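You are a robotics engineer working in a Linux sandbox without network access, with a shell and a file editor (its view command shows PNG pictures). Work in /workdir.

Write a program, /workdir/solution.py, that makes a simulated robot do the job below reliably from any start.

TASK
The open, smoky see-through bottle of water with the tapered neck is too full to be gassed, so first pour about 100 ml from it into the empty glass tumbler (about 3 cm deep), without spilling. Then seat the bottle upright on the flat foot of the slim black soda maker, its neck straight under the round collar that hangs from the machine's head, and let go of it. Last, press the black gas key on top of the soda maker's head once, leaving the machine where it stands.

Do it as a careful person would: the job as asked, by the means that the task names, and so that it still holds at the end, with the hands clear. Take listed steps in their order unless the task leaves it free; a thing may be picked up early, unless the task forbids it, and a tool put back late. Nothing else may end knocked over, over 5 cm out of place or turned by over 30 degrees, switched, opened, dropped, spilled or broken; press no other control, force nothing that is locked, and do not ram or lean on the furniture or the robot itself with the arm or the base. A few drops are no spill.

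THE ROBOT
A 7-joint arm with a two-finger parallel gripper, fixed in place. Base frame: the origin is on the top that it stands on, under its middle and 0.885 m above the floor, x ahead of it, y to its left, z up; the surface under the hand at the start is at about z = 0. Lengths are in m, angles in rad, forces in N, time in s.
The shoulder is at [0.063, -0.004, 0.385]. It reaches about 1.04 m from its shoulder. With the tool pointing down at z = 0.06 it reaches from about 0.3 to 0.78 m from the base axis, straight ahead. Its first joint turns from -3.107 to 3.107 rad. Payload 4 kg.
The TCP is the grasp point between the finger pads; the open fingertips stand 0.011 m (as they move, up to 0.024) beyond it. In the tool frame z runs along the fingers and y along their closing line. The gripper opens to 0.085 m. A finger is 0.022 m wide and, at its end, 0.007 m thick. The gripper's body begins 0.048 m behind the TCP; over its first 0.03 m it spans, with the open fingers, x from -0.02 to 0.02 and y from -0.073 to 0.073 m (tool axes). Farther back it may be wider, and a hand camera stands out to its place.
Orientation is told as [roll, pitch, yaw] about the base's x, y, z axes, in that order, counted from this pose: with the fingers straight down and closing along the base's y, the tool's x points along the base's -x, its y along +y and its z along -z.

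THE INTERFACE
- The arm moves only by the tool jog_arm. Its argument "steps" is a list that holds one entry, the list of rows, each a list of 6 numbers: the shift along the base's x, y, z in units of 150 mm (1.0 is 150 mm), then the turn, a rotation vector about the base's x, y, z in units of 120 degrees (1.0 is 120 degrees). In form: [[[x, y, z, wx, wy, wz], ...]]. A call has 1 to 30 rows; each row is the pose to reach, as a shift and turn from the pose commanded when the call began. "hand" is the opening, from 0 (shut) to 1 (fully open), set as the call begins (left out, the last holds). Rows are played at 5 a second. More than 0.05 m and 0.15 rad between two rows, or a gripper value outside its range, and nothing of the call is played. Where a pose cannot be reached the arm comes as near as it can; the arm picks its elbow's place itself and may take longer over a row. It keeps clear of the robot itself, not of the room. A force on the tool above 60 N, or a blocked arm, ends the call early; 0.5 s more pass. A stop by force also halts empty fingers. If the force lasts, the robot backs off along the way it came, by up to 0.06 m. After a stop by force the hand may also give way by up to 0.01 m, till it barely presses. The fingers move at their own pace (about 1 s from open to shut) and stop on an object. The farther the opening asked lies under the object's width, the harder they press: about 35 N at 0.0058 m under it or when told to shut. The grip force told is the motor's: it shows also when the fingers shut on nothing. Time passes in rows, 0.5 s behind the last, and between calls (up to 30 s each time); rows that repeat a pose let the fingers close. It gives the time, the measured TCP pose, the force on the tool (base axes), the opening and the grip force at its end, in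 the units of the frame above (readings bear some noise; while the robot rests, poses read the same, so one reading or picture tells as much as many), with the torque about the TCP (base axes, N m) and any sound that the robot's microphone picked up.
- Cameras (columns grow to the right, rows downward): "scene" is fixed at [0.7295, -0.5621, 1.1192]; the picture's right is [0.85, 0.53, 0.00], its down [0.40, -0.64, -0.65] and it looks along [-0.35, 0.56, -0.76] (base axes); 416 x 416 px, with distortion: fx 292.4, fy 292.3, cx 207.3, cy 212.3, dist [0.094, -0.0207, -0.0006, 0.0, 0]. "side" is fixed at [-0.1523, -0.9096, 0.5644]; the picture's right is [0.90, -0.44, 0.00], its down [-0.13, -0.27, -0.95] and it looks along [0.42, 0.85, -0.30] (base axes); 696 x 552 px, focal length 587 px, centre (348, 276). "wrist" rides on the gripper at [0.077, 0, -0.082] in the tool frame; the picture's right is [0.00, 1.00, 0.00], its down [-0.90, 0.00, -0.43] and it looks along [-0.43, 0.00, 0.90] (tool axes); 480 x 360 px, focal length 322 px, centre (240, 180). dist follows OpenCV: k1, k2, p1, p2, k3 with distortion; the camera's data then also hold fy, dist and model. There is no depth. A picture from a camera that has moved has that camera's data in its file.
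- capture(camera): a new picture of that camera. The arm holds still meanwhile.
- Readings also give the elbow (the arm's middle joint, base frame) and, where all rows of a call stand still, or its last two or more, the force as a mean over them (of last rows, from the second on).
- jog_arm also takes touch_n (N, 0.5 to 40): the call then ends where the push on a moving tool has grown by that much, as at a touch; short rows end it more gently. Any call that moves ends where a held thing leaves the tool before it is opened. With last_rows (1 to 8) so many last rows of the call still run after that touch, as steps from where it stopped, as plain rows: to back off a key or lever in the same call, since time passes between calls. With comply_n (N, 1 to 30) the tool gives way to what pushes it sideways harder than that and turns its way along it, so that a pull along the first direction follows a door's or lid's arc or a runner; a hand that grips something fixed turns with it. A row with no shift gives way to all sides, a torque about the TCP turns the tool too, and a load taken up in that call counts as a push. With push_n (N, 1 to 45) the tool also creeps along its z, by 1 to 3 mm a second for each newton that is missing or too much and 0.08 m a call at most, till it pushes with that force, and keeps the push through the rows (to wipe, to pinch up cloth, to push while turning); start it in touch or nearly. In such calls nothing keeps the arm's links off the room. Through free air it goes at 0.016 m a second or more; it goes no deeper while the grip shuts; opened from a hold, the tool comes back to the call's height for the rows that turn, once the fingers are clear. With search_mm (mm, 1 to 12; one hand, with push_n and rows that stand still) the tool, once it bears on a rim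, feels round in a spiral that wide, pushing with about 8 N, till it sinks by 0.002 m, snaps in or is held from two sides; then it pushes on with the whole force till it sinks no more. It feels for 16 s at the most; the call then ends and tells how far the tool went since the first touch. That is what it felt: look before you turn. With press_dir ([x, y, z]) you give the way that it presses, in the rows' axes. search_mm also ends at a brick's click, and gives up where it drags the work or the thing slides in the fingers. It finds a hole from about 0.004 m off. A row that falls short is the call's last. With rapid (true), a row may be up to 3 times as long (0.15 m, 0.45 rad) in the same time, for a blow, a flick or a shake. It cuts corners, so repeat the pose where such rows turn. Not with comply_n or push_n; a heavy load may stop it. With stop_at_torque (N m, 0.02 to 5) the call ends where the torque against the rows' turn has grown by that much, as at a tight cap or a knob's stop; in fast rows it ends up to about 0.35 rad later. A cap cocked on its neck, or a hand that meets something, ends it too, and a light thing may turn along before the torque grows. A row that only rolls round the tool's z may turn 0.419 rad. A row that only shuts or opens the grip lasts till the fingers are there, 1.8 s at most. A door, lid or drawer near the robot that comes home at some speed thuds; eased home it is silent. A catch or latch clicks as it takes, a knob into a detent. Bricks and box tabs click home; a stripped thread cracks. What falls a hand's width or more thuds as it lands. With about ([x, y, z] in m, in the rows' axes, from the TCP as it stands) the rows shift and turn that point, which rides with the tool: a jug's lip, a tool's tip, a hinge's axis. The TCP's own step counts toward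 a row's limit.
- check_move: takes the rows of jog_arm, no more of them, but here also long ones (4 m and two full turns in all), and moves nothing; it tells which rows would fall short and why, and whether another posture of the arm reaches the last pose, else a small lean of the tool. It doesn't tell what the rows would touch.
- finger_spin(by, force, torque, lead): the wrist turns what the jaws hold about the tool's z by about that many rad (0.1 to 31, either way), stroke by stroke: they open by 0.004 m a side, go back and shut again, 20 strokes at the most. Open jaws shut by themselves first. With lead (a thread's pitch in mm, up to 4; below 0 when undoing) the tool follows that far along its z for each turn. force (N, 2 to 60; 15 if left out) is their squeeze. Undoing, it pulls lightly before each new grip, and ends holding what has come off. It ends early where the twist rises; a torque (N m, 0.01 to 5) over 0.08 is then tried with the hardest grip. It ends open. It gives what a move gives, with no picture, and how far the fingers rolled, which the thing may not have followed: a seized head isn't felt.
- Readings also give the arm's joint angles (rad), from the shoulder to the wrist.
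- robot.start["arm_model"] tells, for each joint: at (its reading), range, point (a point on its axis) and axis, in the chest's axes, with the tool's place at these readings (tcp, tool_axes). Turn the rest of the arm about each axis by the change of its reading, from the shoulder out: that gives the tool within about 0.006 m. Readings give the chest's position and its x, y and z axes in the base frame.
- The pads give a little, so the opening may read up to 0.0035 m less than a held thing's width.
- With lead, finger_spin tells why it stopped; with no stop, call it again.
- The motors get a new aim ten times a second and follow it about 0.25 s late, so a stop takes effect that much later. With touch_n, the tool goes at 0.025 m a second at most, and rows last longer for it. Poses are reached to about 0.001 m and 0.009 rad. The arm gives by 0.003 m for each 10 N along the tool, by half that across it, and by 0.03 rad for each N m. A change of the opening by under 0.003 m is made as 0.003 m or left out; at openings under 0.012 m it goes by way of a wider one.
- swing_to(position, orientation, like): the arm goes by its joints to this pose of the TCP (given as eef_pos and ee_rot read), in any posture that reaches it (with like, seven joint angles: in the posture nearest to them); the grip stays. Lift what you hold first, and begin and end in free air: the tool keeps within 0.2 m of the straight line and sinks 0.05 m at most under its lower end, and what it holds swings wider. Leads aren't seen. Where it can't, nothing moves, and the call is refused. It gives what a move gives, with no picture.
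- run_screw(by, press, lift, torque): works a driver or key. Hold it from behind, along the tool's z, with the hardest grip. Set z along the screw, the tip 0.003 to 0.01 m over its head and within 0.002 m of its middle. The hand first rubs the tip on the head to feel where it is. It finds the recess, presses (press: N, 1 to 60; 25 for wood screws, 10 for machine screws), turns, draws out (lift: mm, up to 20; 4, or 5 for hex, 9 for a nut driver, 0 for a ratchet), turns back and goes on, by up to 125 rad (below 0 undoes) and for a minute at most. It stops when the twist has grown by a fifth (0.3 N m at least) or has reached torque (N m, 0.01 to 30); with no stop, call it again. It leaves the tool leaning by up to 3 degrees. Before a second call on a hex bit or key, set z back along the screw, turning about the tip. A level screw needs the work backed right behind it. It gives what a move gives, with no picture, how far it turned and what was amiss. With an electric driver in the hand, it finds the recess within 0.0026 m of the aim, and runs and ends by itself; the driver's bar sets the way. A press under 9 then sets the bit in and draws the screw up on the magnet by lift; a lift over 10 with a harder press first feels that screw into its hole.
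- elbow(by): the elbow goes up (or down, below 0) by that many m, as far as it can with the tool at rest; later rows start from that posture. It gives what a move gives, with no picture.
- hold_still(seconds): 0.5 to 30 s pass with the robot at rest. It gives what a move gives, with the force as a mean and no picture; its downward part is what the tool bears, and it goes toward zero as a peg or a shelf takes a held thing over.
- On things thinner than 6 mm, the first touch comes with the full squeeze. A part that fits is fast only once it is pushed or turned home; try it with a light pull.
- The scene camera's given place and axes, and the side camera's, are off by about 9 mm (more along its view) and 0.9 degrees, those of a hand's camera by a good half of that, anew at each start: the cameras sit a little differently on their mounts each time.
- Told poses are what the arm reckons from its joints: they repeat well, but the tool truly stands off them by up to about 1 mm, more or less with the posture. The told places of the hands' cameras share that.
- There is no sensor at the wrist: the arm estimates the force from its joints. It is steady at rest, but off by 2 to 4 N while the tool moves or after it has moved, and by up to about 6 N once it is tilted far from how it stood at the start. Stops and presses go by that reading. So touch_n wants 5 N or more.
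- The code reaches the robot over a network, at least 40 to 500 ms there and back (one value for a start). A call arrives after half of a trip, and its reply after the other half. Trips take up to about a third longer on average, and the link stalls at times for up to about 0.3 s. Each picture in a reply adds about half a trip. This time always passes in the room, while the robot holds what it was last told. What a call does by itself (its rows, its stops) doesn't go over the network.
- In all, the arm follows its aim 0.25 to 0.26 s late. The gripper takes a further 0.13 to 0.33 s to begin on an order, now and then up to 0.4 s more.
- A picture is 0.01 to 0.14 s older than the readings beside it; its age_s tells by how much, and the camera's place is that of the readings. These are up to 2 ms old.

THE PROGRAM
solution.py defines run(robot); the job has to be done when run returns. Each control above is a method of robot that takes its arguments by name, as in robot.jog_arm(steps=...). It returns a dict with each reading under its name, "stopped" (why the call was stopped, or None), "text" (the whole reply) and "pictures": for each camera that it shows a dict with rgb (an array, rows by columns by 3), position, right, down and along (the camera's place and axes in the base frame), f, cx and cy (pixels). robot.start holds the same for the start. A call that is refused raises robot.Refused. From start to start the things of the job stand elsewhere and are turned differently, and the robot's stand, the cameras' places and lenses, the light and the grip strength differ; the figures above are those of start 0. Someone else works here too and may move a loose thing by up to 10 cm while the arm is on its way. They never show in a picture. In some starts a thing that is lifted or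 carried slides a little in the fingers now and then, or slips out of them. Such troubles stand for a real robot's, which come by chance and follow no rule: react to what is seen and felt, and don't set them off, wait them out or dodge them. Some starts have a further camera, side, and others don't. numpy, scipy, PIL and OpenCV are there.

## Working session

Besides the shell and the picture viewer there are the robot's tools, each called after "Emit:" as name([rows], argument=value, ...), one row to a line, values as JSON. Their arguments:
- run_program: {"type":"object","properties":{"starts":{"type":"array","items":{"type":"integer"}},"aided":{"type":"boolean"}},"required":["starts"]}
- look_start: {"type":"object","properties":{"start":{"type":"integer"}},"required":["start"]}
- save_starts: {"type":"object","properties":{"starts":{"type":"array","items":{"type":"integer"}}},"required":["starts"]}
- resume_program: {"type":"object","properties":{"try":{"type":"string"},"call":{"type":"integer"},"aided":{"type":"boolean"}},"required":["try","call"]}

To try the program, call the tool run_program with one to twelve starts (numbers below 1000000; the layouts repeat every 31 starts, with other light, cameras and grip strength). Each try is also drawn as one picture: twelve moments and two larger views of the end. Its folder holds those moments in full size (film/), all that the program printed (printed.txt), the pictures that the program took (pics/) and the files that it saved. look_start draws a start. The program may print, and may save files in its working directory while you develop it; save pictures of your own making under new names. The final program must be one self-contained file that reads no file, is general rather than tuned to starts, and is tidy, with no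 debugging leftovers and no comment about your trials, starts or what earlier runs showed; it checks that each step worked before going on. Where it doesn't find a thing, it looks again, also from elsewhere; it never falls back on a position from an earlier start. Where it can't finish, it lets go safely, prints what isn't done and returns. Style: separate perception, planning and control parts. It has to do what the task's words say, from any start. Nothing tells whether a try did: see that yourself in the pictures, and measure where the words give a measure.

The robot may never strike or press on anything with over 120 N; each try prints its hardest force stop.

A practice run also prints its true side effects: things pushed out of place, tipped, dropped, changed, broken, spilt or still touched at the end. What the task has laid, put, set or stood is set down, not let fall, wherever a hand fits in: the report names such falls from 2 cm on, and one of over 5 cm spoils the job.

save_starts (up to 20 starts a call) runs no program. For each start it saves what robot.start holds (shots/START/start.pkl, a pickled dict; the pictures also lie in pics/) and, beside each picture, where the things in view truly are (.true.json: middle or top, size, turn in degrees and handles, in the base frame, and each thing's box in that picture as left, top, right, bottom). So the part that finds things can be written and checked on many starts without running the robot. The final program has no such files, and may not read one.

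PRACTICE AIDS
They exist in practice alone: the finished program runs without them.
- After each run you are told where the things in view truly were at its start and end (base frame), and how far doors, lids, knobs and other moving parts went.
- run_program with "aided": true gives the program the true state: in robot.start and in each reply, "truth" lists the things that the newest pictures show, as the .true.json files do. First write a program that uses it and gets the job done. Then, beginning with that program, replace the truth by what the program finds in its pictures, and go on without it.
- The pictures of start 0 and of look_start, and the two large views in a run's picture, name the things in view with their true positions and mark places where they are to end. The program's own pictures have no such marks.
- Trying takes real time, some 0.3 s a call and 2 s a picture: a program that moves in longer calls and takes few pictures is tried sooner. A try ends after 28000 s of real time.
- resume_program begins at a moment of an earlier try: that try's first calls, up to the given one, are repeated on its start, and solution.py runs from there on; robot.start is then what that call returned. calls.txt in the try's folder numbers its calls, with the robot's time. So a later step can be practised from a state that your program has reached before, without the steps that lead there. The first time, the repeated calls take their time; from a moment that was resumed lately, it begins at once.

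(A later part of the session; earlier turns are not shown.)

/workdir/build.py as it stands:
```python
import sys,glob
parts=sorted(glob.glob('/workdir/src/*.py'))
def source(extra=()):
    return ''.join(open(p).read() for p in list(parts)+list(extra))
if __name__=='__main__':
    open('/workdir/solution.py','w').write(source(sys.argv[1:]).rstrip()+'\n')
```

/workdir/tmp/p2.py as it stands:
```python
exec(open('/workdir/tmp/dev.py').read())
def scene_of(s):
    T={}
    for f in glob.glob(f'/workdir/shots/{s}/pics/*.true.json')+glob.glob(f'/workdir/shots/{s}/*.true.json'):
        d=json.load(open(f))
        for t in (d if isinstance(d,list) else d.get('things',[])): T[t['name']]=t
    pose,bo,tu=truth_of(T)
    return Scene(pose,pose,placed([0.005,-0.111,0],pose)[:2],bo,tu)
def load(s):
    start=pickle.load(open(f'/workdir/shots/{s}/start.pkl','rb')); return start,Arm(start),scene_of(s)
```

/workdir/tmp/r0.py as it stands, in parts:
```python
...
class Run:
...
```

```bash
cd /workdir && cat src/g_job.py; cat tmp/log.py tmp/r0.py tmp/r1.py tmp/L.sh
```

```text
# ---------------------------------------------------------------------------
# Control: handling the bottle
# ---------------------------------------------------------------------------

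class Slipped(Trouble):
    """The bottle has to be taken anew."""


class Handler:
    """Takes, carries and sets down the bottle."""

    def __init__(self, robot):
        self.rng = np.random.default_rng(0)
        self.driver = Driver(robot)
        self.arm = self.driver.arm
        self.looker = Looker(self.driver, self.rng)
        self.facing = False  # whether the open hand stands before the bottle and has seen it
        self.meant_grip = self.grip = None

    @property
    def scene(self):
        return self.looker.scene

    @property
    def place(self):
        return self.grip.place(self.driver.tcp, self.driver.axes)

    @property
    def azimuth(self):
        return np.arctan2(self.driver.axes[1, 2], self.driver.axes[0, 2])

    @property
    def holding(self):
        return self.grip is not None and self.driver.opening > 2 * BODY_RADIUS - 0.012

    def move_if_free(self, position, axes):
        """Moves the empty hand through the poses if nothing is in the way. Tells whether it did."""
        space = Space(self.arm, self.scene.solids_but(), self.driver.opening)
        if not np.isfinite(space.track(self.driver.q[None], position[None], axes[None])[1]):
            return False
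        self.facing = False
        if self.driver.glide(position, axes):
            raise Trouble("the empty hand met something")
        return True

    def rise(self):
        for lift in (0.16, 0.08):
            position = self.driver.tcp + np.linspace(0, lift, 6)[:, None] * UP
            if self.move_if_free(position, np.tile(self.driver.axes, (6, 1, 1))):
                return

    def look_ahead(self):
        """From before the bottle, checks its place; looks for it if it isn't there."""
        self.facing = self.looker.locate_bottle(self.looker.view())
        if not self.facing:
            self.rise()
            self.looker.find_bottle()

    def plan(self, goals):
        """The best carry to one of the goals, if possible from where the hand is; None if there is none."""
        def carry_from(azimuth):
            starts = grasp_starts(self.arm, self.scene, goals.grip, self.driver.q, self.rng, azimuth)
            return plan_carry(goals.grip.space(self.arm, self.scene), starts, goals, self.rng)

        best, here = carry_from(None), carry_from(self.azimuth) if self.facing else None
        if here is not None and (best is None or here.cost < best.cost + 2.0):
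            return replace(here, before=None)
        return best

    def face_bottle(self, carry):
        """Brings the hand before the bottle. Tells whether the carry still fits what is seen from there."""
        if carry.before is not None:
            route = joint_route(Space(self.arm, self.scene.solids_but()), self.driver.q, carry.before, self.rng)
            if route is None:
                return False
            self.driver.swing(route)
            self.look_ahead()
        shift = self.scene.bottle - carry.places[0, :2]
        carry.places[:, :2] += np.linspace(1, 0, len(carry.places))[:, None] * shift
        return self.facing and np.linalg.norm(shift) < 0.008

    def line_up(self, make_goals, longest=np.inf):
        """Moves the bottle till an easy carry leads to one of the goals. Gives that carry, with the hand ready."""
        staged = 0
        for _ in range(12):
            goals = make_goals(self.arm, self.scene, self.rng)
            least = (goals.risks + goals.costs).min()
            if not np.isfinite(least):
                continue
            carry = self.plan(goals)
            last = carry is not None and (staged > 1 or carry.span < longest and carry.cost < least + 12)
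            if not last:
                carry = self.plan(staging_goals(self.arm, self.scene, goals, self.rng)) or carry
            if carry is None or not self.face_bottle(carry):
                continue
            if last:
                return carry
            try:
                self.carry(carry)
                staged += 1
            except Slipped:
                pass
            self.set_down()
            self.look_ahead()
        raise Trouble("there is no free way for the bottle")

    def move(self, position, axes, **options):
        """Moves the held bottle. Tells whether it came to a touch that was asked for."""
        stop = self.driver.glide(position, axes, **options)
        if not self.holding:
            raise Slipped("the bottle left the fingers")
        if stop and "touch_n" not in options:
            raise Slipped(f"the bottle's motion was stopped ({stop})")
        return bool(stop)

    def check_grip(self, most):
        """Follows up how the bottle lies in the fingers. Tells whether it has shifted."""
        shift, score = self.looker.held_shift(self.grip)
        if score < 0.25:
            raise Slipped("the bottle is not seen in the fingers")
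        if (np.abs(shift[[0, 2, 3]]) < [0.004, 0.0025, rad(2.5)]).all():
            return False
        self.grip = self.grip.shifted(shift)
        if self.grip.height - self.meant_grip.height > most or abs(self.grip.pitch - self.meant_grip.pitch) > rad(7):
            raise Slipped("the bottle slid in the fingers")
        return True

    def move_checked(self, places, most, **options):
        """Carries the bottle through the places, and makes up at the last one for its shift in the fingers."""
        for _ in range(4):
            if self.move(*self.grip.poses(places), **options):
                raise Slipped("the bottle met something")
            if not self.check_grip(most):
                return
            places, options = places[-1:], dict(options, speed=0.05)
        raise Slipped("the bottle keeps sliding")

    def grasp(self, grip, place):
        driver = self.driver
        self.facing = False
        stop = (driver.glide(*grip.poses(backed_off(place, [APPROACH - 0.01, 0.06])))
                or driver.glide(*grip.poses(place[None]), speed=0.05))
        self.meant_grip = self.grip = grip
        if stop:
            raise Slipped(f"the hand was stopped on its way to the bottle ({stop})")
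        driver.set_opening(0.0)
        if abs(driver.opening - 2 * BODY_RADIUS) > 0.007:
            raise Slipped("the fingers did not close on the bottle")

    def carry(self, carry, most=0.018):
        """Takes the bottle and carries it, with a look at the grip after each stretch."""
        self.grasp(carry.grip, at_height(carry.places[0], 0.0))
        way = np.r_[0, np.cumsum(np.linalg.norm(np.diff(carry.places, axis=0) * [1, 1, 1, 0.2], axis=1))]
        stretch = np.ceil(way / (way[-1] + 1e-9) * np.ceil(way[-1] / 0.25))
        for part in np.unique(stretch):
            self.move_checked(carry.places[stretch == part], most)

    def set_down(self):
        """Lowers the bottle till it touches, lets go and backs off."""
        driver, place = self.driver, self.place
        ground = self.scene.ground(place)
        if self.holding and place[2] > ground + 0.005:
            driver.glide(*self.grip.poses(at_height(place, ground + 0.004)[None]), speed=0.025, touch_n=8.0)
        for depth in (0.006, 0.014):
            if not self.holding or driver.glide(*self.grip.poses(at_height(place, ground - depth)[None]),
                                                speed=0.012, touch_n=6.0):
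                break
        driver.set_opening(RELEASE_OPENING if ground else FULL_OPENING)
        self.scene.bottle, self.grip = place[:2], None
        position, axes = self.meant_grip.poses(backed_off(at_height(place, ground), [APPROACH]))
        if driver.glide(np.vstack([driver.tcp - 0.06 * heading(place[3]), position]),
                        np.array([driver.axes, axes[0]]), speed=0.07):
            raise Trouble("the hand was stopped as it left the bottle")
        if ground:
            driver.set_opening(FULL_OPENING)


# ---------------------------------------------------------------------------
# Control: the job
# ---------------------------------------------------------------------------

POUR_ML, POUR_SHORT_ML = 100.0, 12.0
POUR_HEAD = rad(1.35)  # the tilt that keeps the water running over the lip
CHECK_TILT = rad(56)
SEAT_TOLERANCE = 0.006


class Job(Handler):
    def find(self):
        self.looker.find_all()

    def glance_at_tumbler(self):
        """From before the bottle, turns the hand a little to see the tumbler. Tells whether it is still in place."""
        driver, looker, before = self.driver, self.looker, self.scene.tumbler
        tcp, axes = driver.tcp, driver.axes
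        wrist, side = tcp - 0.3 * axes[:, 2], np.sign(np.cross(axes[:, 2], on_table(before) - tcp)[2])
        spins = turn(side * rad([3.0, 6.0, 9.0])[:, None] * UP)
        turned = self.move_if_free(wrist + spins @ (tcp - wrist), spins @ axes)
        view = looker.view()
        if turned:
            driver.glide(tcp, axes)
        self.facing = True
        if looker.has_tumbler_in(view) and looker.locate_tumbler(view):
            return np.linalg.norm(self.scene.tumbler - before) < 0.01
        self.facing = False
        self.rise()
        looker.find_tumbler()
        return False

    @property
    def tilted(self):
        return np.arccos(np.clip(self.grip.frame(self.driver.tcp, self.driver.axes)[1][2, 2], -1, 1))

    def tilt(self, place, end, **options):
        tilts = np.linspace(self.tilted, end, int(abs(end - self.tilted) / rad(3)) + 2)[1:]
        position, axes = pour_poses(self.grip, place[None], self.scene.tumbler, tilts)
        self.move(position[0], axes[0], **options)

    def pour_out(self, place, tilt):
        """Tilts the bottle over the tumbler, lets it run and stands it upright again. Gives the tilt reached."""
        dry = min(CHECK_TILT, tilt - rad(15))
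        try:
            self.tilt(place, dry)
            self.check_grip(0.028)
            self.tilt(place, tilt - rad(9), spin=0.3)
            self.looker.sightings = []
            self.tilt(place, tilt - rad(0.7), spin=0.06)
            self.tilt(place, tilt, spin=0.03)
            self.driver.wait(5.0)
            return self.tilted
        finally:
            self.tilt(place, min(self.tilted, dry))
            try:
                self.check_grip(np.inf)
            finally:
                self.tilt(place, 0.0)

    def pour(self):
        full, reached, slips, misses = None, None, 0, 0
        for _ in range(14):
            carry = self.line_up(pour_goals, longest=0.1)
            if misses < 2 and not self.glance_at_tumbler():
                misses += 1
                continue
            water = self.looker.water()
            full, misses = full or water, 0
            aim = tilt_keeping(full - POUR_ML) + POUR_HEAD
            if reached is not None:
                aim = min(reached + 0.8 * (tilt_keeping(full - POUR_ML) - tilt_keeping(water)), aim + rad(2))
            try:
                self.carry(carry, 0.008 if slips < 3 else 0.02)
                reached = self.pour_out(carry.places[-1], aim)
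            except Slipped:
                slips += 1
            self.set_down()
            self.look_ahead()
            if full - self.looker.water() > POUR_ML - POUR_SHORT_ML:
                return
        raise Trouble("too little water came out")

    def slide_in(self, azimuth, runs):
        """Brings the bottle over the foot by stages; backs out with it if that fails."""
        try:
            for place in seat_places(self.scene.maker, azimuth, runs):
                self.move_checked(place[None], 0.028, speed=0.025, touch_n=12.0)
        except Slipped:
            if self.holding:
                run = (on_table(self.scene.maker) - self.place[:3]) @ heading(self.scene.maker[2])
                self.move(*self.grip.poses(seat_places(self.scene.maker, azimuth, np.linspace(run, SEAT_RUN, 5))),
                          speed=0.04)
            raise

    def seat(self):
        scene = self.scene
        self.rise()
        self.looker.find_maker()
        self.facing = False
        for _ in range(8):
            try:
                if scene.ground(scene.bottle) and self.facing:
                    self.driver.set_opening(RELEASE_OPENING)
                    self.grasp(CARRYING_GRIP, np.r_[scene.bottle, FOOT_TOP, self.azimuth])
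                    self.slide_in(self.azimuth, [0.0])
                else:
                    carry = self.line_up(seat_goals)
                    self.carry(carry)
                    self.slide_in(carry.places[-1, 3], [SEAT_RUN, 0.08, 0.05, 0.0])
            except Slipped:
                pass
            self.set_down()
            self.look_ahead()
            if np.linalg.norm(scene.bottle - scene.maker[:2]) < SEAT_TOLERANCE:
                return
        raise Trouble("the bottle did not come to stand under the collar")

    def press_key(self):
        driver = self.driver
        self.rise()
        driver.set_opening(0.0)
        position, axes, cost = key_poses(self.scene.maker, [0.05, 0.01, -0.014])
        space = Space(self.arm, self.scene.solids_but(), 0.0)
        route, k = route_to_any(space, driver.q, position[:, 0], axes[:, 0], self.rng, cost, margin=0.02)
        driver.swing(route)
        driver.glide(position[k, 1:2], axes[k, 1:2], speed=0.05)
        touched = driver.glide(position[k, 2:], axes[k, 2:], speed=0.012, touch_n=15.0)
        driver.glide(position[k, :1], axes[k, :1], speed=0.06)
        self.rise()
        if not touched:
            raise Trouble("the key was not felt")


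def run(robot):
    job = Job(robot)
    steps = [("finding the things", job.find), ("pouring the water", job.pour),
             ("seating the bottle", job.seat), ("pressing the gas key", job.press_key)]
    for done, (_, step) in enumerate(steps):
        try:
            step()
        except Trouble as trouble:
            print(f"Not done: {', '.join(name for name, _ in steps[done:])} ({trouble}).")
            with contextlib.suppress(Trouble):
                if job.grip is not None:
                    job.set_down()
            return


# ---- dev logging (not part of the final program)
import pickle, time, traceback, functools
_LOG = open("log.txt", "w")
_DATA = []
_STATE = dict(depth=0, clock=0.0, truth=None)
np.set_printoptions(precision=4, suppress=True, linewidth=200)


def _log(*a):
    print("%6.1f" % _STATE["clock"], "  " * _STATE["depth"], *a, file=_LOG, flush=True)


def _short(v):
    if isinstance(v, np.ndarray):
        return str(np.round(v, 4).tolist()) if v.size <= 7 else f"<{v.shape}>"
    if isinstance(v, (tuple, list)):
        return "(" + ", ".join(_short(x) for x in v[:4]) + ")"
    if isinstance(v, Grip):
        return "Grip(%.4f %.1f %.4f)" % (v.height, np.degrees(v.pitch), v.ahead)
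    if isinstance(v, Goals):
        return "Goals(%d, %.1f)" % (len(v.places), (v.risks + v.costs).min())
    if isinstance(v, Carry):
        return f"Carry({'here ' if v.before is None else ''}{_short(v.places[0])}->{_short(v.places[-1])} cost {v.cost:.1f})"
    if isinstance(v, (float, np.floating)):
        return "%.4f" % v
    if callable(v):
        return getattr(v, "__name__", "?")
    if isinstance(v, (View, Job, Looker, Driver, Space, Scene)):
        return ""
    return str(v)[:80]


def _wrap(owner, name, enter=True):
    f = owner[name] if isinstance(owner, dict) else getattr(owner, name)

    @functools.wraps(f)
    def g(*a, **k):
        args = " ".join(_short(x) for x in a if not isinstance(x, list)) + " " + " ".join(f"{n}={_short(x)}" for n, x in k.items())
        if enter:
            _log(">", name, args)
        _STATE["depth"] += 1
        t = time.process_time()
        try:
            r = f(*a, **k)
        except Exception as e:
            _STATE["depth"] -= 1
            _log("!", name, type(e).__name__, e)
            raise
        _STATE["depth"] -= 1
        if r is not None or not enter:
            _log("<", name, "" if enter else args, "=", _short(r), "cpu %.1f" % (time.process_time() - t))
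        return r
    if isinstance(owner, dict):
        owner[name] = g
    else:
        setattr(owner, name, g)


for _c in (Job, Handler, Looker):
    for _n, _f in list(vars(_c).items()):
        if callable(_f) and not _n.startswith("__") and _n not in ("view", "move", "has_tumbler_in", "move_if_free", "move_checked"):
            _wrap(_c, _n, _n not in ("plan", "held_shift", "check_grip", "locate_bottle", "locate_tumbler", "water"))
for _n in ("find_station", "water_level", "search_near", "fit_outline", "bottle_candidates", "tumbler_candidates", "calibrate_mount"):
    _wrap(globals(), _n, False)


def _truth(reply):
    t = reply.get("truth")
    if not t:
        return None
    return t


_call0, _picture0 = Driver._call, Driver.picture


def _call(self, control, **arguments):
    stop = _call0(self, control, **arguments)
    r = self.reading
    _STATE["clock"] = r["clock"]
    _STATE["calls"] = _STATE.get("calls", 0) + 1
    opts = {k: v for k, v in arguments.items() if k not in ("steps", "position", "orientation", "like")}
    _log(". #%d" % _STATE["calls"], "swing" if "like" in arguments else "rows %d" % len(arguments["steps"][0]) if "steps" in arguments else "", opts or "",
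         "tcp", _short(self.tcp), "F", np.round(r["contact_force"], 1).tolist(), "op %.4f" % r["opening"], "STOP " + str(stop) if stop else "",
         "SOUND " + str(r.get("sound")) if r.get("sound") else "")
    _DATA.append(("call", _STATE["calls"], {k: v for k, v in r.items() if k != "pictures"}))
    return stop


def _picture(self, camera="wrist"):
    reply = self.robot.capture(camera=camera)
    _STATE["calls"] = _STATE.get("calls", 0) + 1
    pic = reply["pictures"][camera]
    truth = reply.get("truth")
    _DATA.append(("pic", _STATE["calls"], dict(pic=pic, tcp=self.tcp, axes=self.axes, truth=truth, camera=camera, grip=getattr(_STATE.get("job"), "grip", None).__dict__ if getattr(_STATE.get("job"), "grip", None) else None)))
    note = ""
    if truth:
        for t in (truth if isinstance(truth, list) else []):
            if t.get("name") in ("soda bottle", "tumbler"):
                note += f" {t['name']} {t.get('centre')} {t.get('tilt') or ''}"
    _log(". #%d picture" % _STATE["calls"], camera, note)
    return pic


Driver._call, Driver.picture = _call, _picture
_init0 = Job.__init__


def _init(self, robot):
    _init0(self, robot)
    _STATE["job"] = self


Job.__init__ = _init
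_run0 = run


def run(robot):
    try:
        _run0(robot)
    except Exception:
        _log(traceback.format_exc())
        print(traceback.format_exc()[-400:])
    finally:
        job = _STATE.get("job")
        _log("scene", job.scene)
        pickle.dump((robot.start, _DATA, job.looker.mount, dict(vars(job.scene))), open("data.pkl", "wb"))
exec(open('/workdir/tmp/p2.py').read())
class Run:
    def __init__(s,name):
        s.start,s.D,s.mount,sc=pickle.load(open(glob.glob(f'/workdir/runs/{name}/data.pkl')[0],'rb')); s.scene=Scene(**sc)
        s.pics={n:d for k,n,d in s.D if k=='pic'}; s.calls={n:d for k,n,d in s.D if k=='call'}
    def view(s,n,open_hand=True): return View(s.pics[n]['pic'],open_hand).set_mount(s.mount)
    def truth(s,n): return {t['name']:t for t in s.pics[n]['truth'] or []}
def montage(ims,cols,path='/workdir/tmp/v.png'):
    ims=list(ims)
    while len(ims)%cols: ims.append(np.zeros_like(ims[0]))
    cv2.imwrite(path,np.vstack([np.hstack(ims[i:i+cols]) for i in range(0,len(ims),cols)]))
def label(im,t): cv2.putText(im,str(t),(4,16),cv2.FONT_HERSHEY_SIMPLEX,0.55,(0,255,255),1,cv2.LINE_AA); return im
exec(open('/workdir/tmp/r0.py').read())
ims=[]
for a in sys.argv[2:]:
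    run,n=a.split(':'); R=Run(run); n=int(n); ims.append(label(up(R.view(n),1,0.55),a))
montage(ims,int(sys.argv[1]))
#!/bin/bash
# brief log of a run
grep -v "^ *[0-9.]* *\. #" /workdir/runs/$1/log.txt | sed 's/ cpu [0-9.]*//; s/  */ /g' | cut -c1-${2:-160}
```

```bash
cd /workdir && cat tmp/p2.py tmp/dev.py; tmp/L.sh 009_start0 | sed -n '1,400p' | grep -n "seat" | head; grep -n "picture" runs/009_start0/log.txt | cut -c1-170 | tail -32
```

```text
exec(open('/workdir/tmp/dev.py').read())
def scene_of(s):
    T={}
    for f in glob.glob(f'/workdir/shots/{s}/pics/*.true.json')+glob.glob(f'/workdir/shots/{s}/*.true.json'):
        d=json.load(open(f))
        for t in (d if isinstance(d,list) else d.get('things',[])): T[t['name']]=t
    pose,bo,tu=truth_of(T)
    return Scene(pose,pose,placed([0.005,-0.111,0],pose)[:2],bo,tu)
def load(s):
    start=pickle.load(open(f'/workdir/shots/{s}/start.pkl','rb')); return start,Arm(start),scene_of(s)
import sys,pickle,time,glob,json; sys.path.insert(0,'/workdir')
import build
exec(compile(build.source(),'/workdir/tmp/_all.py','exec')); open('/workdir/tmp/_all.py','w').write(build.source())
np.set_printoptions(precision=4,suppress=True,linewidth=200)
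def up(v,k,g=0.7):
    im=cv2.resize(v.rgb[:,:,::-1],None,fx=k,fy=k,interpolation=cv2.INTER_CUBIC); return (255*(np.clip(im,0,255)/255.)**g).astype(np.uint8)
def dots(im,v,X,k,col=(0,255,0),r=1):
    for u in (v.project(np.asarray(X).reshape(-1,3))+0.5)*k-0.5: cv2.circle(im,tuple(int(round(a*16)) for a in u),16*r,col,-1,cv2.LINE_AA,4)
def truth_of(T):
    st=T['soda maker stand']; pose=np.array([*st['top'][:2],rad(st['yaw']+90)])
    return pose,np.array(T['soda bottle']['centre'][:2]),np.array(T['tumbler']['centre'][:2])
159: 226.8 > seat 
167: 236.9 > line_up seat_goals 
199: 283.1 > line_up seat_goals 
223: 310.7 > line_up seat_goals 
254: 348.8 > line_up seat_goals 
279: 382.9 > line_up seat_goals 
308: 425.4 > line_up seat_goals 
535: 425.4      . #232 picture wrist  soda bottle [0.64, 0.062, 0.116] 14 tumbler [0.153, -0.313, 0.046] 
551: 435.9          . #237 picture wrist  soda bottle [0.651, 0.073, 0.135] 11 tumbler [0.153, -0.313, 0.046] 
555: 437.3          . #239 picture wrist  soda bottle [0.652, 0.076, 0.125] 17 tumbler [0.153, -0.313, 0.046] 
559: 438.4          . #241 picture wrist  soda bottle [0.652, 0.075, 0.127] 17 tumbler [0.153, -0.313, 0.046] 
563: 440.6          . #243 picture wrist  soda bottle [0.648, 0.065, 0.126] 15 tumbler [0.153, -0.313, 0.046] 
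568: 442.9          . #245 picture wrist  soda bottle [0.648, 0.067, 0.134] 15 tumbler [0.153, -0.313, 0.046] 
572: 446.0          . #247 picture wrist  soda bottle [0.673, 0.091, 0.135] 15 tumbler [0.153, -0.313, 0.046] 
576: 448.8          . #249 picture wrist  soda bottle [0.693, 0.111, 0.132] 15 tumbler [0.153, -0.313, 0.046] 
587: 460.5      . #255 picture wrist  soda bottle [0.647, 0.066, 0.117] 18 tumbler [0.153, -0.313, 0.046] 
597: 464.8            . #258 picture wrist  soda bottle [0.647, 0.066, 0.117] 18 tumbler [0.153, -0.313, 0.046] 
605: 466.3            . #260 picture wrist  soda bottle [0.647, 0.066, 0.117] 18 tumbler [0.153, -0.313, 0.046] 
614: 494.9            . #263 picture wrist  soda bottle [0.647, 0.066, 0.117] 18 tumbler [0.153, -0.313, 0.046] 
616: 497.7            . #265 picture wrist  soda bottle [0.647, 0.066, 0.117] 18 tumbler [0.153, -0.313, 0.046] 
618: 500.2            . #267 picture wrist  soda bottle [0.647, 0.066, 0.117] 18 tumbler [0.153, -0.313, 0.046] 
620: 502.2            . #269 picture wrist  soda bottle [0.647, 0.066, 0.117] 18 tumbler [0.153, -0.313, 0.046] 
627: 511.9            . #272 picture wrist  soda bottle [0.647, 0.066, 0.117] 18 tumbler [0.153, -0.313, 0.046] 
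637: 513.7            . #274 picture wrist  soda bottle [0.647, 0.066, 0.117] 18 tumbler [0.153, -0.313, 0.046] 
648: 518.4            . #277 picture wrist  soda bottle [0.647, 0.066, 0.117] 18 tumbler [0.153, -0.313, 0.046] 
656: 519.6            . #279 picture wrist  soda bottle [0.647, 0.066, 0.117] 18 tumbler [0.153, -0.313, 0.046] 
672: 549.0            . #289 picture wrist  soda bottle [0.647, 0.066, 0.117] 18 tumbler [0.153, -0.313, 0.046] 
675: 553.6            . #292 picture wrist  soda bottle [0.647, 0.066, 0.117] 18 tumbler [0.153, -0.313, 0.046] 
680: 562.1            . #297 picture wrist  soda bottle [0.647, 0.066, 0.117] 18 tumbler [0.153, -0.313, 0.046] 
690: 578.4            . #303 picture wrist  soda bottle [0.647, 0.066, 0.117] 18 tumbler [0.153, -0.313, 0.046] 
698: 580.8            . #305 picture wrist  soda bottle [0.647, 0.066, 0.117] 18 tumbler [0.153, -0.313, 0.046] 
706: 582.5            . #307 picture wrist  soda bottle [0.647, 0.066, 0.117] 18 tumbler [0.153, -0.313, 0.046] 
728: 614.0            . #321 picture wrist  soda bottle [0.647, 0.066, 0.117] 18 tumbler [0.153, -0.313, 0.046] 
730: 617.5            . #323 picture wrist  soda bottle [0.647, 0.066, 0.117] 18 tumbler [0.153, -0.313, 0.046] 
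732: 620.3            . #325 picture wrist  soda bottle [0.647, 0.066, 0.117] 18 tumbler [0.153, -0.313, 0.046] 
734: 624.1            . #327 picture wrist  soda bottle [0.647, 0.066, 0.117] 18 tumbler [0.153, -0.313, 0.046] 
736: 627.7            . #329 picture wrist  soda bottle [0.647, 0.066, 0.117] 18 tumbler [0.153, -0.313, 0.046] 
738: 631.5            . #331 picture wrist  soda bottle [0.647, 0.066, 0.117] 18 tumbler [0.153, -0.313, 0.046] 
745: 642.2            . #334 picture wrist  soda bottle [0.647, 0.066, 0.117] 18 tumbler [0.153, -0.313, 0.046] 
```

```bash
cd /workdir && tmp/L.sh 009_start9 150 | grep -v "fit_outline\|search_near\|water_level" | head -230
```

```text
 0.0 > find 
 0.0 > find_all 
 0.0 > survey 
 42.8 > calibrate 
 42.8 < calibrate_mount None = [-0.0002, 0.0051, -0.0058, 0.0096, 0.0032, -0.0048]
 42.8 < find_station = [0.7772, 0.0386, 0.002]
 42.8 > find_bottle 
 42.8 > _search bottle bottle_candidates close_view locate_bottle 
 42.8 < bottle_candidates = ([0.512, 0.032], [0.86, -0.088])
 42.8 > look_at bottle bottle_outline [0.512, 0.032] 0.1100 <(24,)> (42, 52) (0.3300, 0.3800) 
 54.8 < look_at = 
 54.8 < locate_bottle = False
 54.8 < bottle_candidates = ([0.512, 0.032], [0.692, -0.052], [0.5, -0.022])
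 54.8 > look_at bottle bottle_outline [0.512, 0.032] 0.1100 <(24,)> (42, 52) (0.3300, 0.3800) 
 56.5 < look_at = 
 56.5 < locate_bottle = True
 56.5 > find_tumbler 
 56.5 > _search tumbler tumbler_candidates close_view locate_tumbler 
 56.5 < tumbler_candidates = ([0.182, 0.258], [0.108, 0.258])
 56.5 > look_at tumbler tumbler_outline [0.182, 0.258] 0.0800 <(24,)> (55, 68) (0.3000, 0.3600) 
 60.7 < look_at = 
 60.7 < locate_tumbler = True
 60.7 > pour 
 60.7 > line_up pour_goals longest=0.1000
 60.7 < plan Goals(480, 6.2) = Carry([0.5098, 0.0376, 0.015, 1.5708]->[0.2264, 0.146, 0.015, 2.7489] cost 11.1)
 60.7 < plan Goals(400, 6.9) = Carry([0.5098, 0.0376, 0.015, 1.5708]->[0.2405, 0.1529, 0.015, 2.2821] cost 10.4)
 60.7 > face_bottle Carry([0.5098, 0.0376, 0.015, 1.5708]->[0.2405, 0.1529, 0.015, 2.2821] cost 10.4) 
 69.1 > look_ahead 
 69.1 < locate_bottle = True
 69.1 < face_bottle = True
 69.1 > carry Carry([0.5096, 0.0371, 0.015, 1.5708]->[0.2405, 0.1529, 0.015, 2.2821] cost 10.4) 
 69.1 > grasp Grip(0.1000 18.0 0.0080) [0.5096, 0.0371, 0.0, 1.5708] 
 76.3 < held_shift Grip(0.1000 18.0 0.0080) = ([-0.0003, 0.0003, 0.0009, 0.0044, 0.0026], 0.6287)
 76.3 < check_grip 0.0180 = False
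 79.3 < held_shift Grip(0.1000 18.0 0.0080) = ([-0.0004, 0.0006, 0.0008, 0.0066, 0.0017], 0.7826)
 79.3 < check_grip 0.0180 = False
 82.6 < held_shift Grip(0.1000 18.0 0.0080) = ([0.0008, 0.0006, -0.0029, -0.0031, -0.0022], 0.6253)
 82.6 < check_grip 0.0180 = True
 84.0 < held_shift Grip(0.1029 18.2 0.0088) = ([-0.0003, 0.0002, -0.001, 0.0076, -0.0006], 0.6718)
 84.0 < check_grip 0.0180 = False
 84.0 > set_down 
 92.0 > look_ahead 
 92.0 < locate_bottle = True
 92.0 < plan Goals(480, 6.2) = Carry([0.2387, 0.1525, 0.015, 2.4435]->[0.2115, 0.141, 0.015, 2.618] cost 9.3)
 92.0 > face_bottle Carry([0.2387, 0.1525, 0.015, 2.4435]->[0.2115, 0.141, 0.015, 2.618] cost 9.3) 
 121.5 > look_ahead 
 121.5 < locate_bottle = True
 121.5 < face_bottle = True
 121.5 < line_up = Carry([0.2388, 0.1525, 0.015, 2.4435]->[0.2115, 0.141, 0.015, 2.618] cost 9.3)
 121.5 > glance_at_tumbler 
 124.9 > rise 
 127.8 > find_tumbler 
 127.8 > _search tumbler tumbler_candidates close_view locate_tumbler 
 127.8 > look_at tumbler tumbler_outline [0.1805, 0.2569] 0.0800 <(24,)> (55, 68) (0.3000, 0.3600) 
 130.9 < look_at = 
 130.9 < locate_tumbler = True
 130.9 < glance_at_tumbler = False
 130.9 > line_up pour_goals longest=0.1000
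 130.9 < plan Goals(480, 6.6) = Carry([0.2388, 0.1525, 0.015, 2.2689]->[0.2126, 0.1406, 0.015, 2.618] cost 8.6)
 130.9 > face_bottle Carry([0.2388, 0.1525, 0.015, 2.2689]->[0.2126, 0.1406, 0.015, 2.618] cost 8.6) 
 137.5 > look_ahead 
 137.5 < locate_bottle = True
 137.5 < face_bottle = True
 137.5 < line_up = Carry([0.2384, 0.1522, 0.015, 2.2689]->[0.2126, 0.1406, 0.015, 2.618] cost 8.6)
 137.5 > glance_at_tumbler 
 141.0 > rise 
 143.9 > find_tumbler 
 143.9 > _search tumbler tumbler_candidates close_view locate_tumbler 
 143.9 > look_at tumbler tumbler_outline [0.1815, 0.2565] 0.0800 <(24,)> (55, 68) (0.3000, 0.3600) 
 146.6 < look_at = 
 146.6 < locate_tumbler = True
 146.6 < glance_at_tumbler = False
 146.6 > line_up pour_goals longest=0.1000
 146.6 < plan Goals(480, 6.0) = Carry([0.2384, 0.1522, 0.015, 2.5307]->[0.2126, 0.1408, 0.015, 2.618] cost 8.7)
 146.6 > face_bottle Carry([0.2384, 0.1522, 0.015, 2.5307]->[0.2126, 0.1408, 0.015, 2.618] cost 8.7) 
 152.7 > look_ahead 
 152.7 < locate_bottle = True
 152.7 < face_bottle = True
 152.7 < line_up = Carry([0.2389, 0.1525, 0.015, 2.5307]->[0.2126, 0.1408, 0.015, 2.618] cost 8.7)
 152.7 < water = 472.2945
 152.7 > carry Carry([0.2389, 0.1525, 0.015, 2.5307]->[0.2126, 0.1408, 0.015, 2.618] cost 8.7) 0.0080 
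 152.7 > grasp Grip(0.0830 13.0 0.0080) [0.2389, 0.1525, 0.0, 2.5307] 
 160.2 < held_shift Grip(0.0830 13.0 0.0080) = ([0.0008, 0.0002, -0.0151, -0.0092, 0.0011], 0.5452)
 160.2 ! check_grip Slipped the bottle slid in the fingers
 160.2 ! carry Slipped the bottle slid in the fingers
 160.2 > set_down 
 166.6 > look_ahead 
 166.6 < locate_bottle = True
 166.6 < water = 472.2945
 166.6 > line_up pour_goals longest=0.1000
 166.6 < plan Goals(480, 6.3) = Carry(here [0.2392, 0.1527, 0.015, 2.5373]->[0.2126, 0.1408, 0.015, 2.618] cost 8.6)
 166.6 > face_bottle Carry(here [0.2392, 0.1527, 0.015, 2.5373]->[0.2126, 0.1408, 0.015, 2.618] cost 8.6) 
 166.6 < face_bottle = True
 166.6 < line_up = Carry(here [0.2392, 0.1527, 0.015, 2.5373]->[0.2126, 0.1408, 0.015, 2.618] cost 8.6)
 166.6 > glance_at_tumbler 
 172.2 > rise 
 175.1 > find_tumbler 
 175.1 > _search tumbler tumbler_candidates close_view locate_tumbler 
 175.1 > look_at tumbler tumbler_outline [0.1816, 0.2568] 0.0800 <(24,)> (55, 68) (0.3000, 0.3600) 
 180.4 < look_at = 
 180.4 < locate_tumbler = True
 180.4 < glance_at_tumbler = False
 180.4 > line_up pour_goals longest=0.1000
 180.4 < plan Goals(480, 6.6) = Carry([0.2392, 0.1527, 0.015, 2.4435]->[0.2127, 0.141, 0.015, 2.618] cost 8.6)
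 180.4 > face_bottle Carry([0.2392, 0.1527, 0.015, 2.4435]->[0.2127, 0.141, 0.015, 2.618] cost 8.6) 
 187.8 > look_ahead 
 187.8 < locate_bottle = True
 187.8 < face_bottle = True
 187.8 < line_up = Carry([0.2389, 0.1529, 0.015, 2.4435]->[0.2127, 0.141, 0.015, 2.618] cost 8.6)
 187.8 > glance_at_tumbler 
 191.3 > rise 
 194.3 > find_tumbler 
 194.3 > _search tumbler tumbler_candidates close_view locate_tumbler 
 194.3 > look_at tumbler tumbler_outline [0.1817, 0.2569] 0.0800 <(24,)> (55, 68) (0.3000, 0.3600) 
 196.5 < look_at = 
 196.5 < locate_tumbler = True
 196.5 < glance_at_tumbler = False
 196.5 > line_up pour_goals longest=0.1000
 196.5 < plan Goals(480, 6.0) = Carry([0.2389, 0.1529, 0.015, 2.5307]->[0.2122, 0.1407, 0.015, 2.618] cost 8.7)
 196.5 > face_bottle Carry([0.2389, 0.1529, 0.015, 2.5307]->[0.2122, 0.1407, 0.015, 2.618] cost 8.7) 
 201.1 > look_ahead 
 201.1 < locate_bottle = True
 201.1 < face_bottle = True
 201.1 < line_up = Carry([0.2393, 0.1526, 0.015, 2.5307]->[0.2122, 0.1407, 0.015, 2.618] cost 8.7)
 201.1 < water = 473.3123
 201.1 > carry Carry([0.2393, 0.1526, 0.015, 2.5307]->[0.2122, 0.1407, 0.015, 2.618] cost 8.7) 0.0080 
 201.1 > grasp Grip(0.0830 13.0 0.0080) [0.2393, 0.1526, 0.0, 2.5307] 
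 208.6 < held_shift Grip(0.0830 13.0 0.0080) = ([0.0011, -0.0, 0.0001, 0.0057, 0.0001], 0.5908)
 208.6 < check_grip 0.0080 = False
 210.6 < held_shift Grip(0.0830 13.0 0.0080) = ([0.0014, 0.0003, 0.0003, 0.0086, 0.0005], 0.6216)
 210.6 < check_grip 0.0080 = False
 210.6 > pour_out [0.2122, 0.1407, 0.015, 2.618] 1.4609 
 210.6 > tilt [0.2122, 0.1407, 0.015, 2.618] 0.9774 
 215.4 < held_shift Grip(0.0830 13.0 0.0080) = ([0.0039, 0.0002, -0.0022, -0.0208, -0.001], 0.5799)
 215.4 < check_grip 0.0280 = False
 215.4 > tilt [0.2122, 0.1407, 0.015, 2.618] 1.3038 spin=0.3000
 219.1 > tilt [0.2122, 0.1407, 0.015, 2.618] 1.4486 spin=0.0600
 223.6 > tilt [0.2122, 0.1407, 0.015, 2.618] 1.4609 spin=0.0300
 230.9 > tilt [0.2122, 0.1407, 0.015, 2.618] 0.9774 
 233.4 < held_shift Grip(0.0830 13.0 0.0080) = ([0.0025, 0.0002, -0.001, 0.0049, 0.0043], 0.6024)
 233.4 < check_grip inf = False
 233.4 > tilt [0.2122, 0.1407, 0.015, 2.618] 0.0000 
 238.1 < pour_out = 1.4618
 238.1 > set_down 
 245.9 > look_ahead 
 245.9 < locate_bottle = True
 245.9 < water = 379.6678
 245.9 > seat 
 245.9 > rise 
 249.2 > find_maker 
 249.2 > look_at maker soda_maker_outline [0.7772, 0.0386, 0.002] 0.1300 [0.002, 0.0893, 0.1766, 0.2638, 0.3511, 0.4383] (40, 46, 52) (0.3800, 0.4400,
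 257.0 < look_at = 
 257.0 > line_up seat_goals 
 257.0 < plan Goals(40, 7.2) = Carry([0.2099, 0.1406, 0.015, 2.1817]->[0.6619, 0.037, 0.015, 0.0886] cost 14.4)
 257.0 > face_bottle Carry([0.2099, 0.1406, 0.015, 2.1817]->[0.6619, 0.037, 0.015, 0.0886] cost 14.4) 
 267.2 > look_ahead 
 267.2 < locate_bottle = True
 267.2 < face_bottle = True
 267.2 < line_up = Carry([0.2091, 0.1409, 0.015, 2.1817]->[0.6619, 0.037, 0.015, 0.0886] cost 14.4)
 267.2 > carry Carry([0.2091, 0.1409, 0.015, 2.1817]->[0.6619, 0.037, 0.015, 0.0886] cost 14.4) 
 267.2 > grasp Grip(0.1000 18.0 0.0080) [0.2091, 0.1409, 0.0, 2.1817] 
 275.8 < held_shift Grip(0.1000 18.0 0.0080) = ([0.0, 0.0003, -0.0142, -0.0388, 0.0014], 0.6270)
 275.8 < check_grip 0.0180 = True
 278.8 < held_shift Grip(0.1142 20.2 0.0080) = ([-0.0043, 0.0004, -0.0147, -0.0044, 0.006], 0.6308)
 278.8 ! check_grip Slipped the bottle slid in the fingers
 278.8 ! carry Slipped the bottle slid in the fingers
 278.8 > set_down 
 285.4 > look_ahead 
 285.4 < locate_bottle = True
 285.4 > line_up seat_goals 
 285.4 < plan Goals(40, 7.2) = Carry(here [0.212, 0.1367, 0.015, 2.1786]->[0.6619, 0.037, 0.015, 0.0886] cost 13.7)
 285.4 > face_bottle Carry(here [0.212, 0.1367, 0.015, 2.1786]->[0.6619, 0.037, 0.015, 0.0886] cost 13.7) 
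 285.4 < face_bottle = True
 285.4 < line_up = Carry(here [0.212, 0.1367, 0.015, 2.1786]->[0.6619, 0.037, 0.015, 0.0886] cost 13.7)
 285.4 > carry Carry(here [0.212, 0.1367, 0.015, 2.1786]->[0.6619, 0.037, 0.015, 0.0886] cost 13.7) 
 285.4 > grasp Grip(0.1000 18.0 0.0080) [0.212, 0.1367, 0.0, 2.1786] 
 294.9 < held_shift Grip(0.1000 18.0 0.0080) = ([0.0008, 0.0006, 0.0009, 0.0009, -0.0002], 0.7182)
 294.9 < check_grip 0.0180 = False
 298.5 < held_shift Grip(0.1000 18.0 0.0080) = ([0.0006, 0.0003, 0.001, -0.0006, -0.0002], 0.7503)
 298.5 < check_grip 0.0180 = False
 302.1 < held_shift Grip(0.1000 18.0 0.0080) = ([0.0014, 0.0004, -0.0081, -0.0877, -0.0018], 0.6169)
 302.1 < check_grip 0.0180 = True
 303.7 < held_shift Grip(0.1081 23.0 0.0094) = ([-0.0007, 0.0001, -0.0005, -0.0018, -0.001], 0.6672)
 303.7 < check_grip 0.0180 = False
 308.5 < held_shift Grip(0.1081 23.0 0.0094) = ([-0.0007, -0.0002, -0.0, -0.0198, 0.0028], 0.5754)
 308.5 < check_grip 0.0180 = False
 308.5 > slide_in 0.0886 
 310.5 < held_shift Grip(0.1081 23.0 0.0094) = ([-0.0005, -0.0002, -0.0001, -0.0208, 0.0031], 0.5776)
 310.5 < check_grip 0.0280 = False
 314.1 < held_shift Grip(0.1081 23.0 0.0094) = ([-0.0017, 0.0007, -0.0223, -0.3594, -0.002], 0.6016)
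 314.1 ! check_grip Slipped the bottle slid in the fingers
 320.5 ! slide_in Slipped the bottle slid in the fingers
 320.5 > set_down 
 331.6 > look_ahead 
 331.6 < locate_bottle = True
 331.6 > line_up seat_goals 
 331.6 < plan Goals(40, 7.3) = Carry([0.6705, 0.0379, 0.015, 0.8727]->[0.6619, 0.037, 0.015, 0.0886] cost 13.2)
 331.6 > face_bottle Carry([0.6705, 0.0379, 0.015, 0.8727]->[0.6619, 0.037, 0.015, 0.0886] cost 13.2) 
 344.8 > look_ahead 
 344.8 < locate_bottle = True
 344.8 < face_bottle = True
 344.8 < line_up = Carry([0.674, 0.0312, 0.015, 0.8727]->[0.6619, 0.037, 0.015, 0.0886] cost 13.2)
 344.8 > carry Carry([0.674, 0.0312, 0.015, 0.8727]->[0.6619, 0.037, 0.015, 0.0886] cost 13.2) 
 344.8 > grasp Grip(0.1000 18.0 0.0080) [0.674, 0.0312, 0.0, 0.8727] 
 352.7 < held_shift Grip(0.1000 18.0 0.0080) = ([0.0054, -0.0001, -0.011, 0.083, -0.0037], 0.3223)
 352.7 < check_grip 0.0180 = True
 354.4 < held_shift Grip(0.1110 13.2 0.0134) = ([0.0013, -0.0001, 0.0002, 0.0007, 0.0022], 0.4352)
 354.4 < check_grip 0.0180 = False
 359.4 < held_shift Grip(0.1110 13.2 0.0134) = ([0.0021, -0.0006, 0.006, -0.2154, -0.0053], 0.4739)
 359.4 ! check_grip Slipped the bottle slid in the fingers
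 359.4 ! carry Slipped the bottle slid in the fingers
 359.4 > set_down 
 369.3 > look_ahead 
 369.3 < locate_bottle = False
 369.3 > rise 
 369.3 > find_bottle 
 369.3 > _search bottle bottle_candidates close_view locate_bottle 
 369.3 > look_at bottle bottle_outline [0.686, 0.0396] 0.1100 <(24,)> (42, 52) (0.3300, 0.3800) 
 391.7 < look_at = 
 391.7 < locate_bottle = True
 391.7 > line_up seat_goals 
 391.7 < plan Goals(40, 7.2) = Carry([0.6729, 0.0422, 0.015, 0.8727]->[0.6619, 0.037, 0.015, 0.0886] cost 14.1)
 391.7 > face_bottle Carry([0.6729, 0.0422, 0.015, 0.8727]->[0.6619, 0.037, 0.015, 0.0886] cost 14.1) 
 411.8 > look_ahead 
 411.8 < locate_bottle = True
 411.8 < face_bottle = False
 411.8 < plan Goals(40, 7.2) = Carry(here [0.6652, 0.0395, 0.015, 0.8683]->[0.6619, 0.037, 0.015, 0.0886] cost 12.2)
 411.8 > face_bottle Carry(here [0.6652, 0.0395, 0.015, 0.8683]->[0.6619, 0.037, 0.015, 0.0886] cost 12.2) 
 411.8 < face_bottle = True
 411.8 < line_up = Carry(here [0.6652, 0.0395, 0.015, 0.8683]->[0.6619, 0.037, 0.015, 0.0886] cost 12.2)
```

```bash
cd /workdir && cat > tmp/h0.py <<'EOF'
exec(open('/workdir/tmp/r0.py').read())
for name in ['008_start0','009_start0','009_start7','009_start9']:
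    try: R=Run(name)
    except Exception as e: print(name,e); continue
    print(name,[n for n,d in R.pics.items() if d['grip']])
R=Run('009_start9'); n=[n for n,d in R.pics.items() if d['grip']][0]
print(R.pics[n]['truth']); print(R.calls[n-1].keys()); print(R.calls[n-1]['text'])
EOF
python tmp/h0.py
```

```text
008_start0 [38, 40, 42, 44, 46, 69, 78, 80, 82, 84, 90, 93, 95, 113, 115, 117, 123, 126, 128, 150, 152, 154, 156, 158, 160, 170, 172, 174, 184, 186, 232, 234, 244, 246, 248, 259, 261, 263]
009_start0 [40, 42, 44, 46, 48, 50, 82, 84, 86, 92, 106, 108, 110, 116, 136, 138, 140, 142, 144, 146, 158, 174, 176, 178, 180, 192, 194, 196, 198, 200, 212, 214, 216, 218, 220, 222, 224, 237, 239, 241, 243, 245, 247, 249]
009_start7 [36, 38, 60, 62, 64, 70, 84, 86, 88, 94, 110, 112, 114, 116, 118, 120, 122]
009_start9 [35, 37, 39, 41, 82, 111, 113, 115, 121, 139, 141, 150, 152, 154, 156, 158, 160, 162, 179, 181, 183, 213, 240, 242, 244, 246, 248, 250, 252, 254, 256, 307, 309, 311, 338, 340, 342, 344, 346, 348, 350]
[{'name': 'soda bottle', 'centre': [0.509, 0.038, 0.126], 'size': [0.076, 0.074, 0.222], 'yaw': -92.0, 'tilt': 0, 'foot_top_z': [0.014, 0.237]}, {'name': 'tumbler', 'centre': [0.181, 0.257, 0.046], 'size': [0.08, 0.078, 0.092], 'yaw': -143.0, 'tilt': 0, 'foot_top_z': [0.0, 0.092]}, {'name': 'soda maker stand', 'top': [0.775, 0.038, 0.016], 'size': [0.09, 0.09], 'yaw': -90.0}, {'name': 'soda maker gas key', 'centre': [0.8, 0.038, 0.34], 'handles': [[0.8, 0.038, 0.345]], 'moves': 'slides', 'axis': [0.0, 0.0, -1.0], 'now': -0.0, 'shut_open': [0.0, 0.004]}, {'name': 'coffee canister', 'centre': [0.78, -0.072, 0.1], 'size': [0.096, 0.096, 0.2], 'yaw': 90.0, 'tilt': 0, 'foot_top_z': [0.0, 0.2]}, {'name': 'coffee canister lid', 'centre': [0.78, -0.072, 0.21], 'size': [0.1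, 0.1, 0.02], 'yaw': 90.0, 'tilt': 0, 'foot_top_z': [0.2, 0.22]}, {'name': 'soda maker bottle collar', 'centre': [0.775, 0.038, 0.269], 'handles': [[0.775, 0.038, 0.27]], 'moves': 'slides', 'axis': [0.0, 0.0, -1.0], 'now': 0.0, 'shut_open': [0.0, 0.03]}, {'name': 'soda maker', 'centre': [0.82, 0.034, 0.19], 'size': [0.107, 0.21, 0.379], 'yaw': -90.0, 'tilt': 0, 'foot_top_z': [0.0, 0.379]}, {'name': 'ice maker plug', 'centre': [0.447, 0.41, 0.09], 'size': [0.036, 0.04, 0.043], 'yaw': 90.0, 'tilt': 90, 'foot_top_z': [0.07, 0.11]}, {'name': 'ice maker', 'centre': [0.785, 0.31, 0.205], 'size': [0.26, 0.4, 0.41], 'yaw': 0.0, 'tilt': 0, 'foot_top_z': [0.0, 0.41]}]
dict_keys(['stopped', 'text', 'clock', 'eef_pos', 'ee_rot', 'contact_force', 'torque', 'opening', 'grip_force', 'joint angles', 'elbow', "joints allow a turn about the tool's z of", 'chest position', 'chest axes', 'truth'])
clock: 76.3
eef_pos: [0.509, 0.0293, 0.1142]
ee_rot: [0.007, 1.255, -1.558]
contact_force: [-0.2, -2.1, -5.1]
torque: [0.1, -0.04, 0.04]
opening: 0.0737
grip_force: 26.8
joint angles: [2.044, -1.597, 2.157, 1.492, 0.044, 1.077, 2.08]
elbow: [0.2661, -0.367, 0.3791]
joints allow a turn about the tool's z of: [5.76, -1.571]
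chest position: [-0.0001, 0.0, 0.3848]
chest axes: [[1.0, 0.0, -0.0001], [0.0, 1.0, 0.0], [0.0001, 0.0, 1.0]]
```

```bash
cd /workdir && python tmp/r1.py 3 009_start9:141 009_start9:154 009_start9:156 009_start9:160 009_start9:162 009_start9:179 009_start0:142 009_start0:144 009_start0:146 009_start7:118 009_start7:120 009_start7:122; grep "picture" runs/009_start9/log.txt | sed -n '20,60p' | cut -c1-100
```

```text
 139.3      . #70 picture wrist  soda bottle [0.238, 0.154, 0.111]  tumbler [0.181, 0.257, 0.046] 
 146.6            . #74 picture wrist  soda bottle [0.238, 0.154, 0.111]  tumbler [0.181, 0.257, 0.0
 152.7          . #77 picture wrist  soda bottle [0.238, 0.154, 0.111]  tumbler [0.181, 0.257, 0.046
 160.2          . #82 picture wrist  soda bottle [0.238, 0.154, 0.111]  tumbler [0.181, 0.257, 0.046
 166.6      . #86 picture wrist  soda bottle [0.238, 0.154, 0.111]  tumbler [0.181, 0.257, 0.046] 
 170.7      . #88 picture wrist  soda bottle [0.238, 0.154, 0.111]  tumbler [0.181, 0.257, 0.046] 
 180.4            . #94 picture wrist  soda bottle [0.238, 0.154, 0.111]  tumbler [0.181, 0.257, 0.0
 187.8          . #98 picture wrist  soda bottle [0.238, 0.154, 0.111]  tumbler [0.181, 0.257, 0.046
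 189.6      . #100 picture wrist  soda bottle [0.238, 0.154, 0.111]  tumbler [0.181, 0.257, 0.046] 
 196.5            . #104 picture wrist  soda bottle [0.238, 0.154, 0.111]  tumbler [0.181, 0.257, 0.
 201.1          . #106 picture wrist  soda bottle [0.238, 0.154, 0.111]  tumbler [0.181, 0.257, 0.04
 208.6          . #111 picture wrist  soda bottle [0.238, 0.154, 0.126]  tumbler [0.181, 0.257, 0.04
 210.6          . #113 picture wrist  soda bottle [0.211, 0.142, 0.126]  tumbler [0.181, 0.257, 0.04
 215.4          . #115 picture wrist  soda bottle [0.205, 0.163, 0.107] 56 tumbler [0.181, 0.257, 0.
 233.4          . #121 picture wrist  soda bottle [0.205, 0.163, 0.107] 56 tumbler [0.181, 0.257, 0.
 245.9      . #127 picture wrist  soda bottle [0.209, 0.142, 0.111]  tumbler [0.181, 0.257, 0.046] 
 257.0        . #131 picture wrist  soda bottle [0.209, 0.142, 0.111]  tumbler [0.181, 0.257, 0.046]
 267.2          . #134 picture wrist  soda bottle [0.209, 0.142, 0.111]  tumbler [0.181, 0.257, 0.04
 275.8          . #139 picture wrist  soda bottle [0.209, 0.141, 0.113]  tumbler [0.181, 0.257, 0.04
 278.8          . #141 picture wrist  soda bottle [0.212, 0.138, 0.111]  tumbler [0.181, 0.257, 0.04
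 285.4      . #145 picture wrist  soda bottle [0.212, 0.138, 0.111]  tumbler [0.181, 0.257, 0.046] 
 294.9          . #150 picture wrist  soda bottle [0.211, 0.138, 0.126]  tumbler [0.181, 0.257, 0.04
 298.5          . #152 picture wrist  soda bottle [0.388, 0.086, 0.127]  tumbler [0.181, 0.257, 0.04
 302.1          . #154 picture wrist  soda bottle [0.548, 0.045, 0.125]  tumbler [0.181, 0.257, 0.04
 303.7          . #156 picture wrist  soda bottle [0.548, 0.044, 0.132] 5 tumbler [0.181, 0.257, 0.0
 308.5          . #158 picture wrist  soda bottle [0.662, 0.037, 0.131] 5 tumbler [0.181, 0.257, 0.0
 310.5          . #160 picture wrist  soda bottle [0.661, 0.037, 0.141] 5 tumbler [0.181, 0.257, 0.0
 314.1          . #162 picture wrist  soda bottle [0.696, 0.037, 0.141] 4 tumbler [0.181, 0.257, 0.0
 331.6      . #169 picture wrist  soda bottle [0.671, 0.038, 0.111]  tumbler [0.181, 0.257, 0.046] 
 344.8          . #174 picture wrist  soda bottle [0.671, 0.038, 0.111]  tumbler [0.181, 0.257, 0.04
 352.7          . #179 picture wrist  soda bottle [0.68, 0.037, 0.126] 1 tumbler [0.181, 0.257, 0.04
 354.4          . #181 picture wrist  soda bottle [0.675, 0.033, 0.139] 5 tumbler [0.181, 0.257, 0.0
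 359.4          . #183 picture wrist  soda bottle [0.664, 0.037, 0.138] 5 tumbler [0.181, 0.257, 0.0
 369.3      . #188 picture wrist  soda bottle [0.673, 0.042, 0.111]  tumbler [0.181, 0.257, 0.046] 
 391.7            . #199 picture wrist  soda bottle [0.673, 0.042, 0.111]  tumbler [0.181, 0.257, 0.
 411.8          . #208 picture wrist  soda bottle [0.673, 0.042, 0.111]  tumbler [0.181, 0.257, 0.04
 422.6          . #213 picture wrist  soda bottle [0.669, 0.046, 0.111]  tumbler [0.181, 0.257, 0.04
 431.4      . #218 picture wrist  soda bottle [0.671, 0.046, 0.111]  tumbler [0.181, 0.257, 0.046] 
 447.8      . #225 picture wrist  soda bottle [0.667, 0.033, 0.111]  tumbler [0.181, 0.257, 0.046] 
 453.1            . #228 picture wrist  soda bottle [0.667, 0.033, 0.111]  tumbler [0.181, 0.257, 0.
 457.0          . #230 picture wrist  soda bottle [0.667, 0.033, 0.111]  tumbler [0.181, 0.257, 0.04
```

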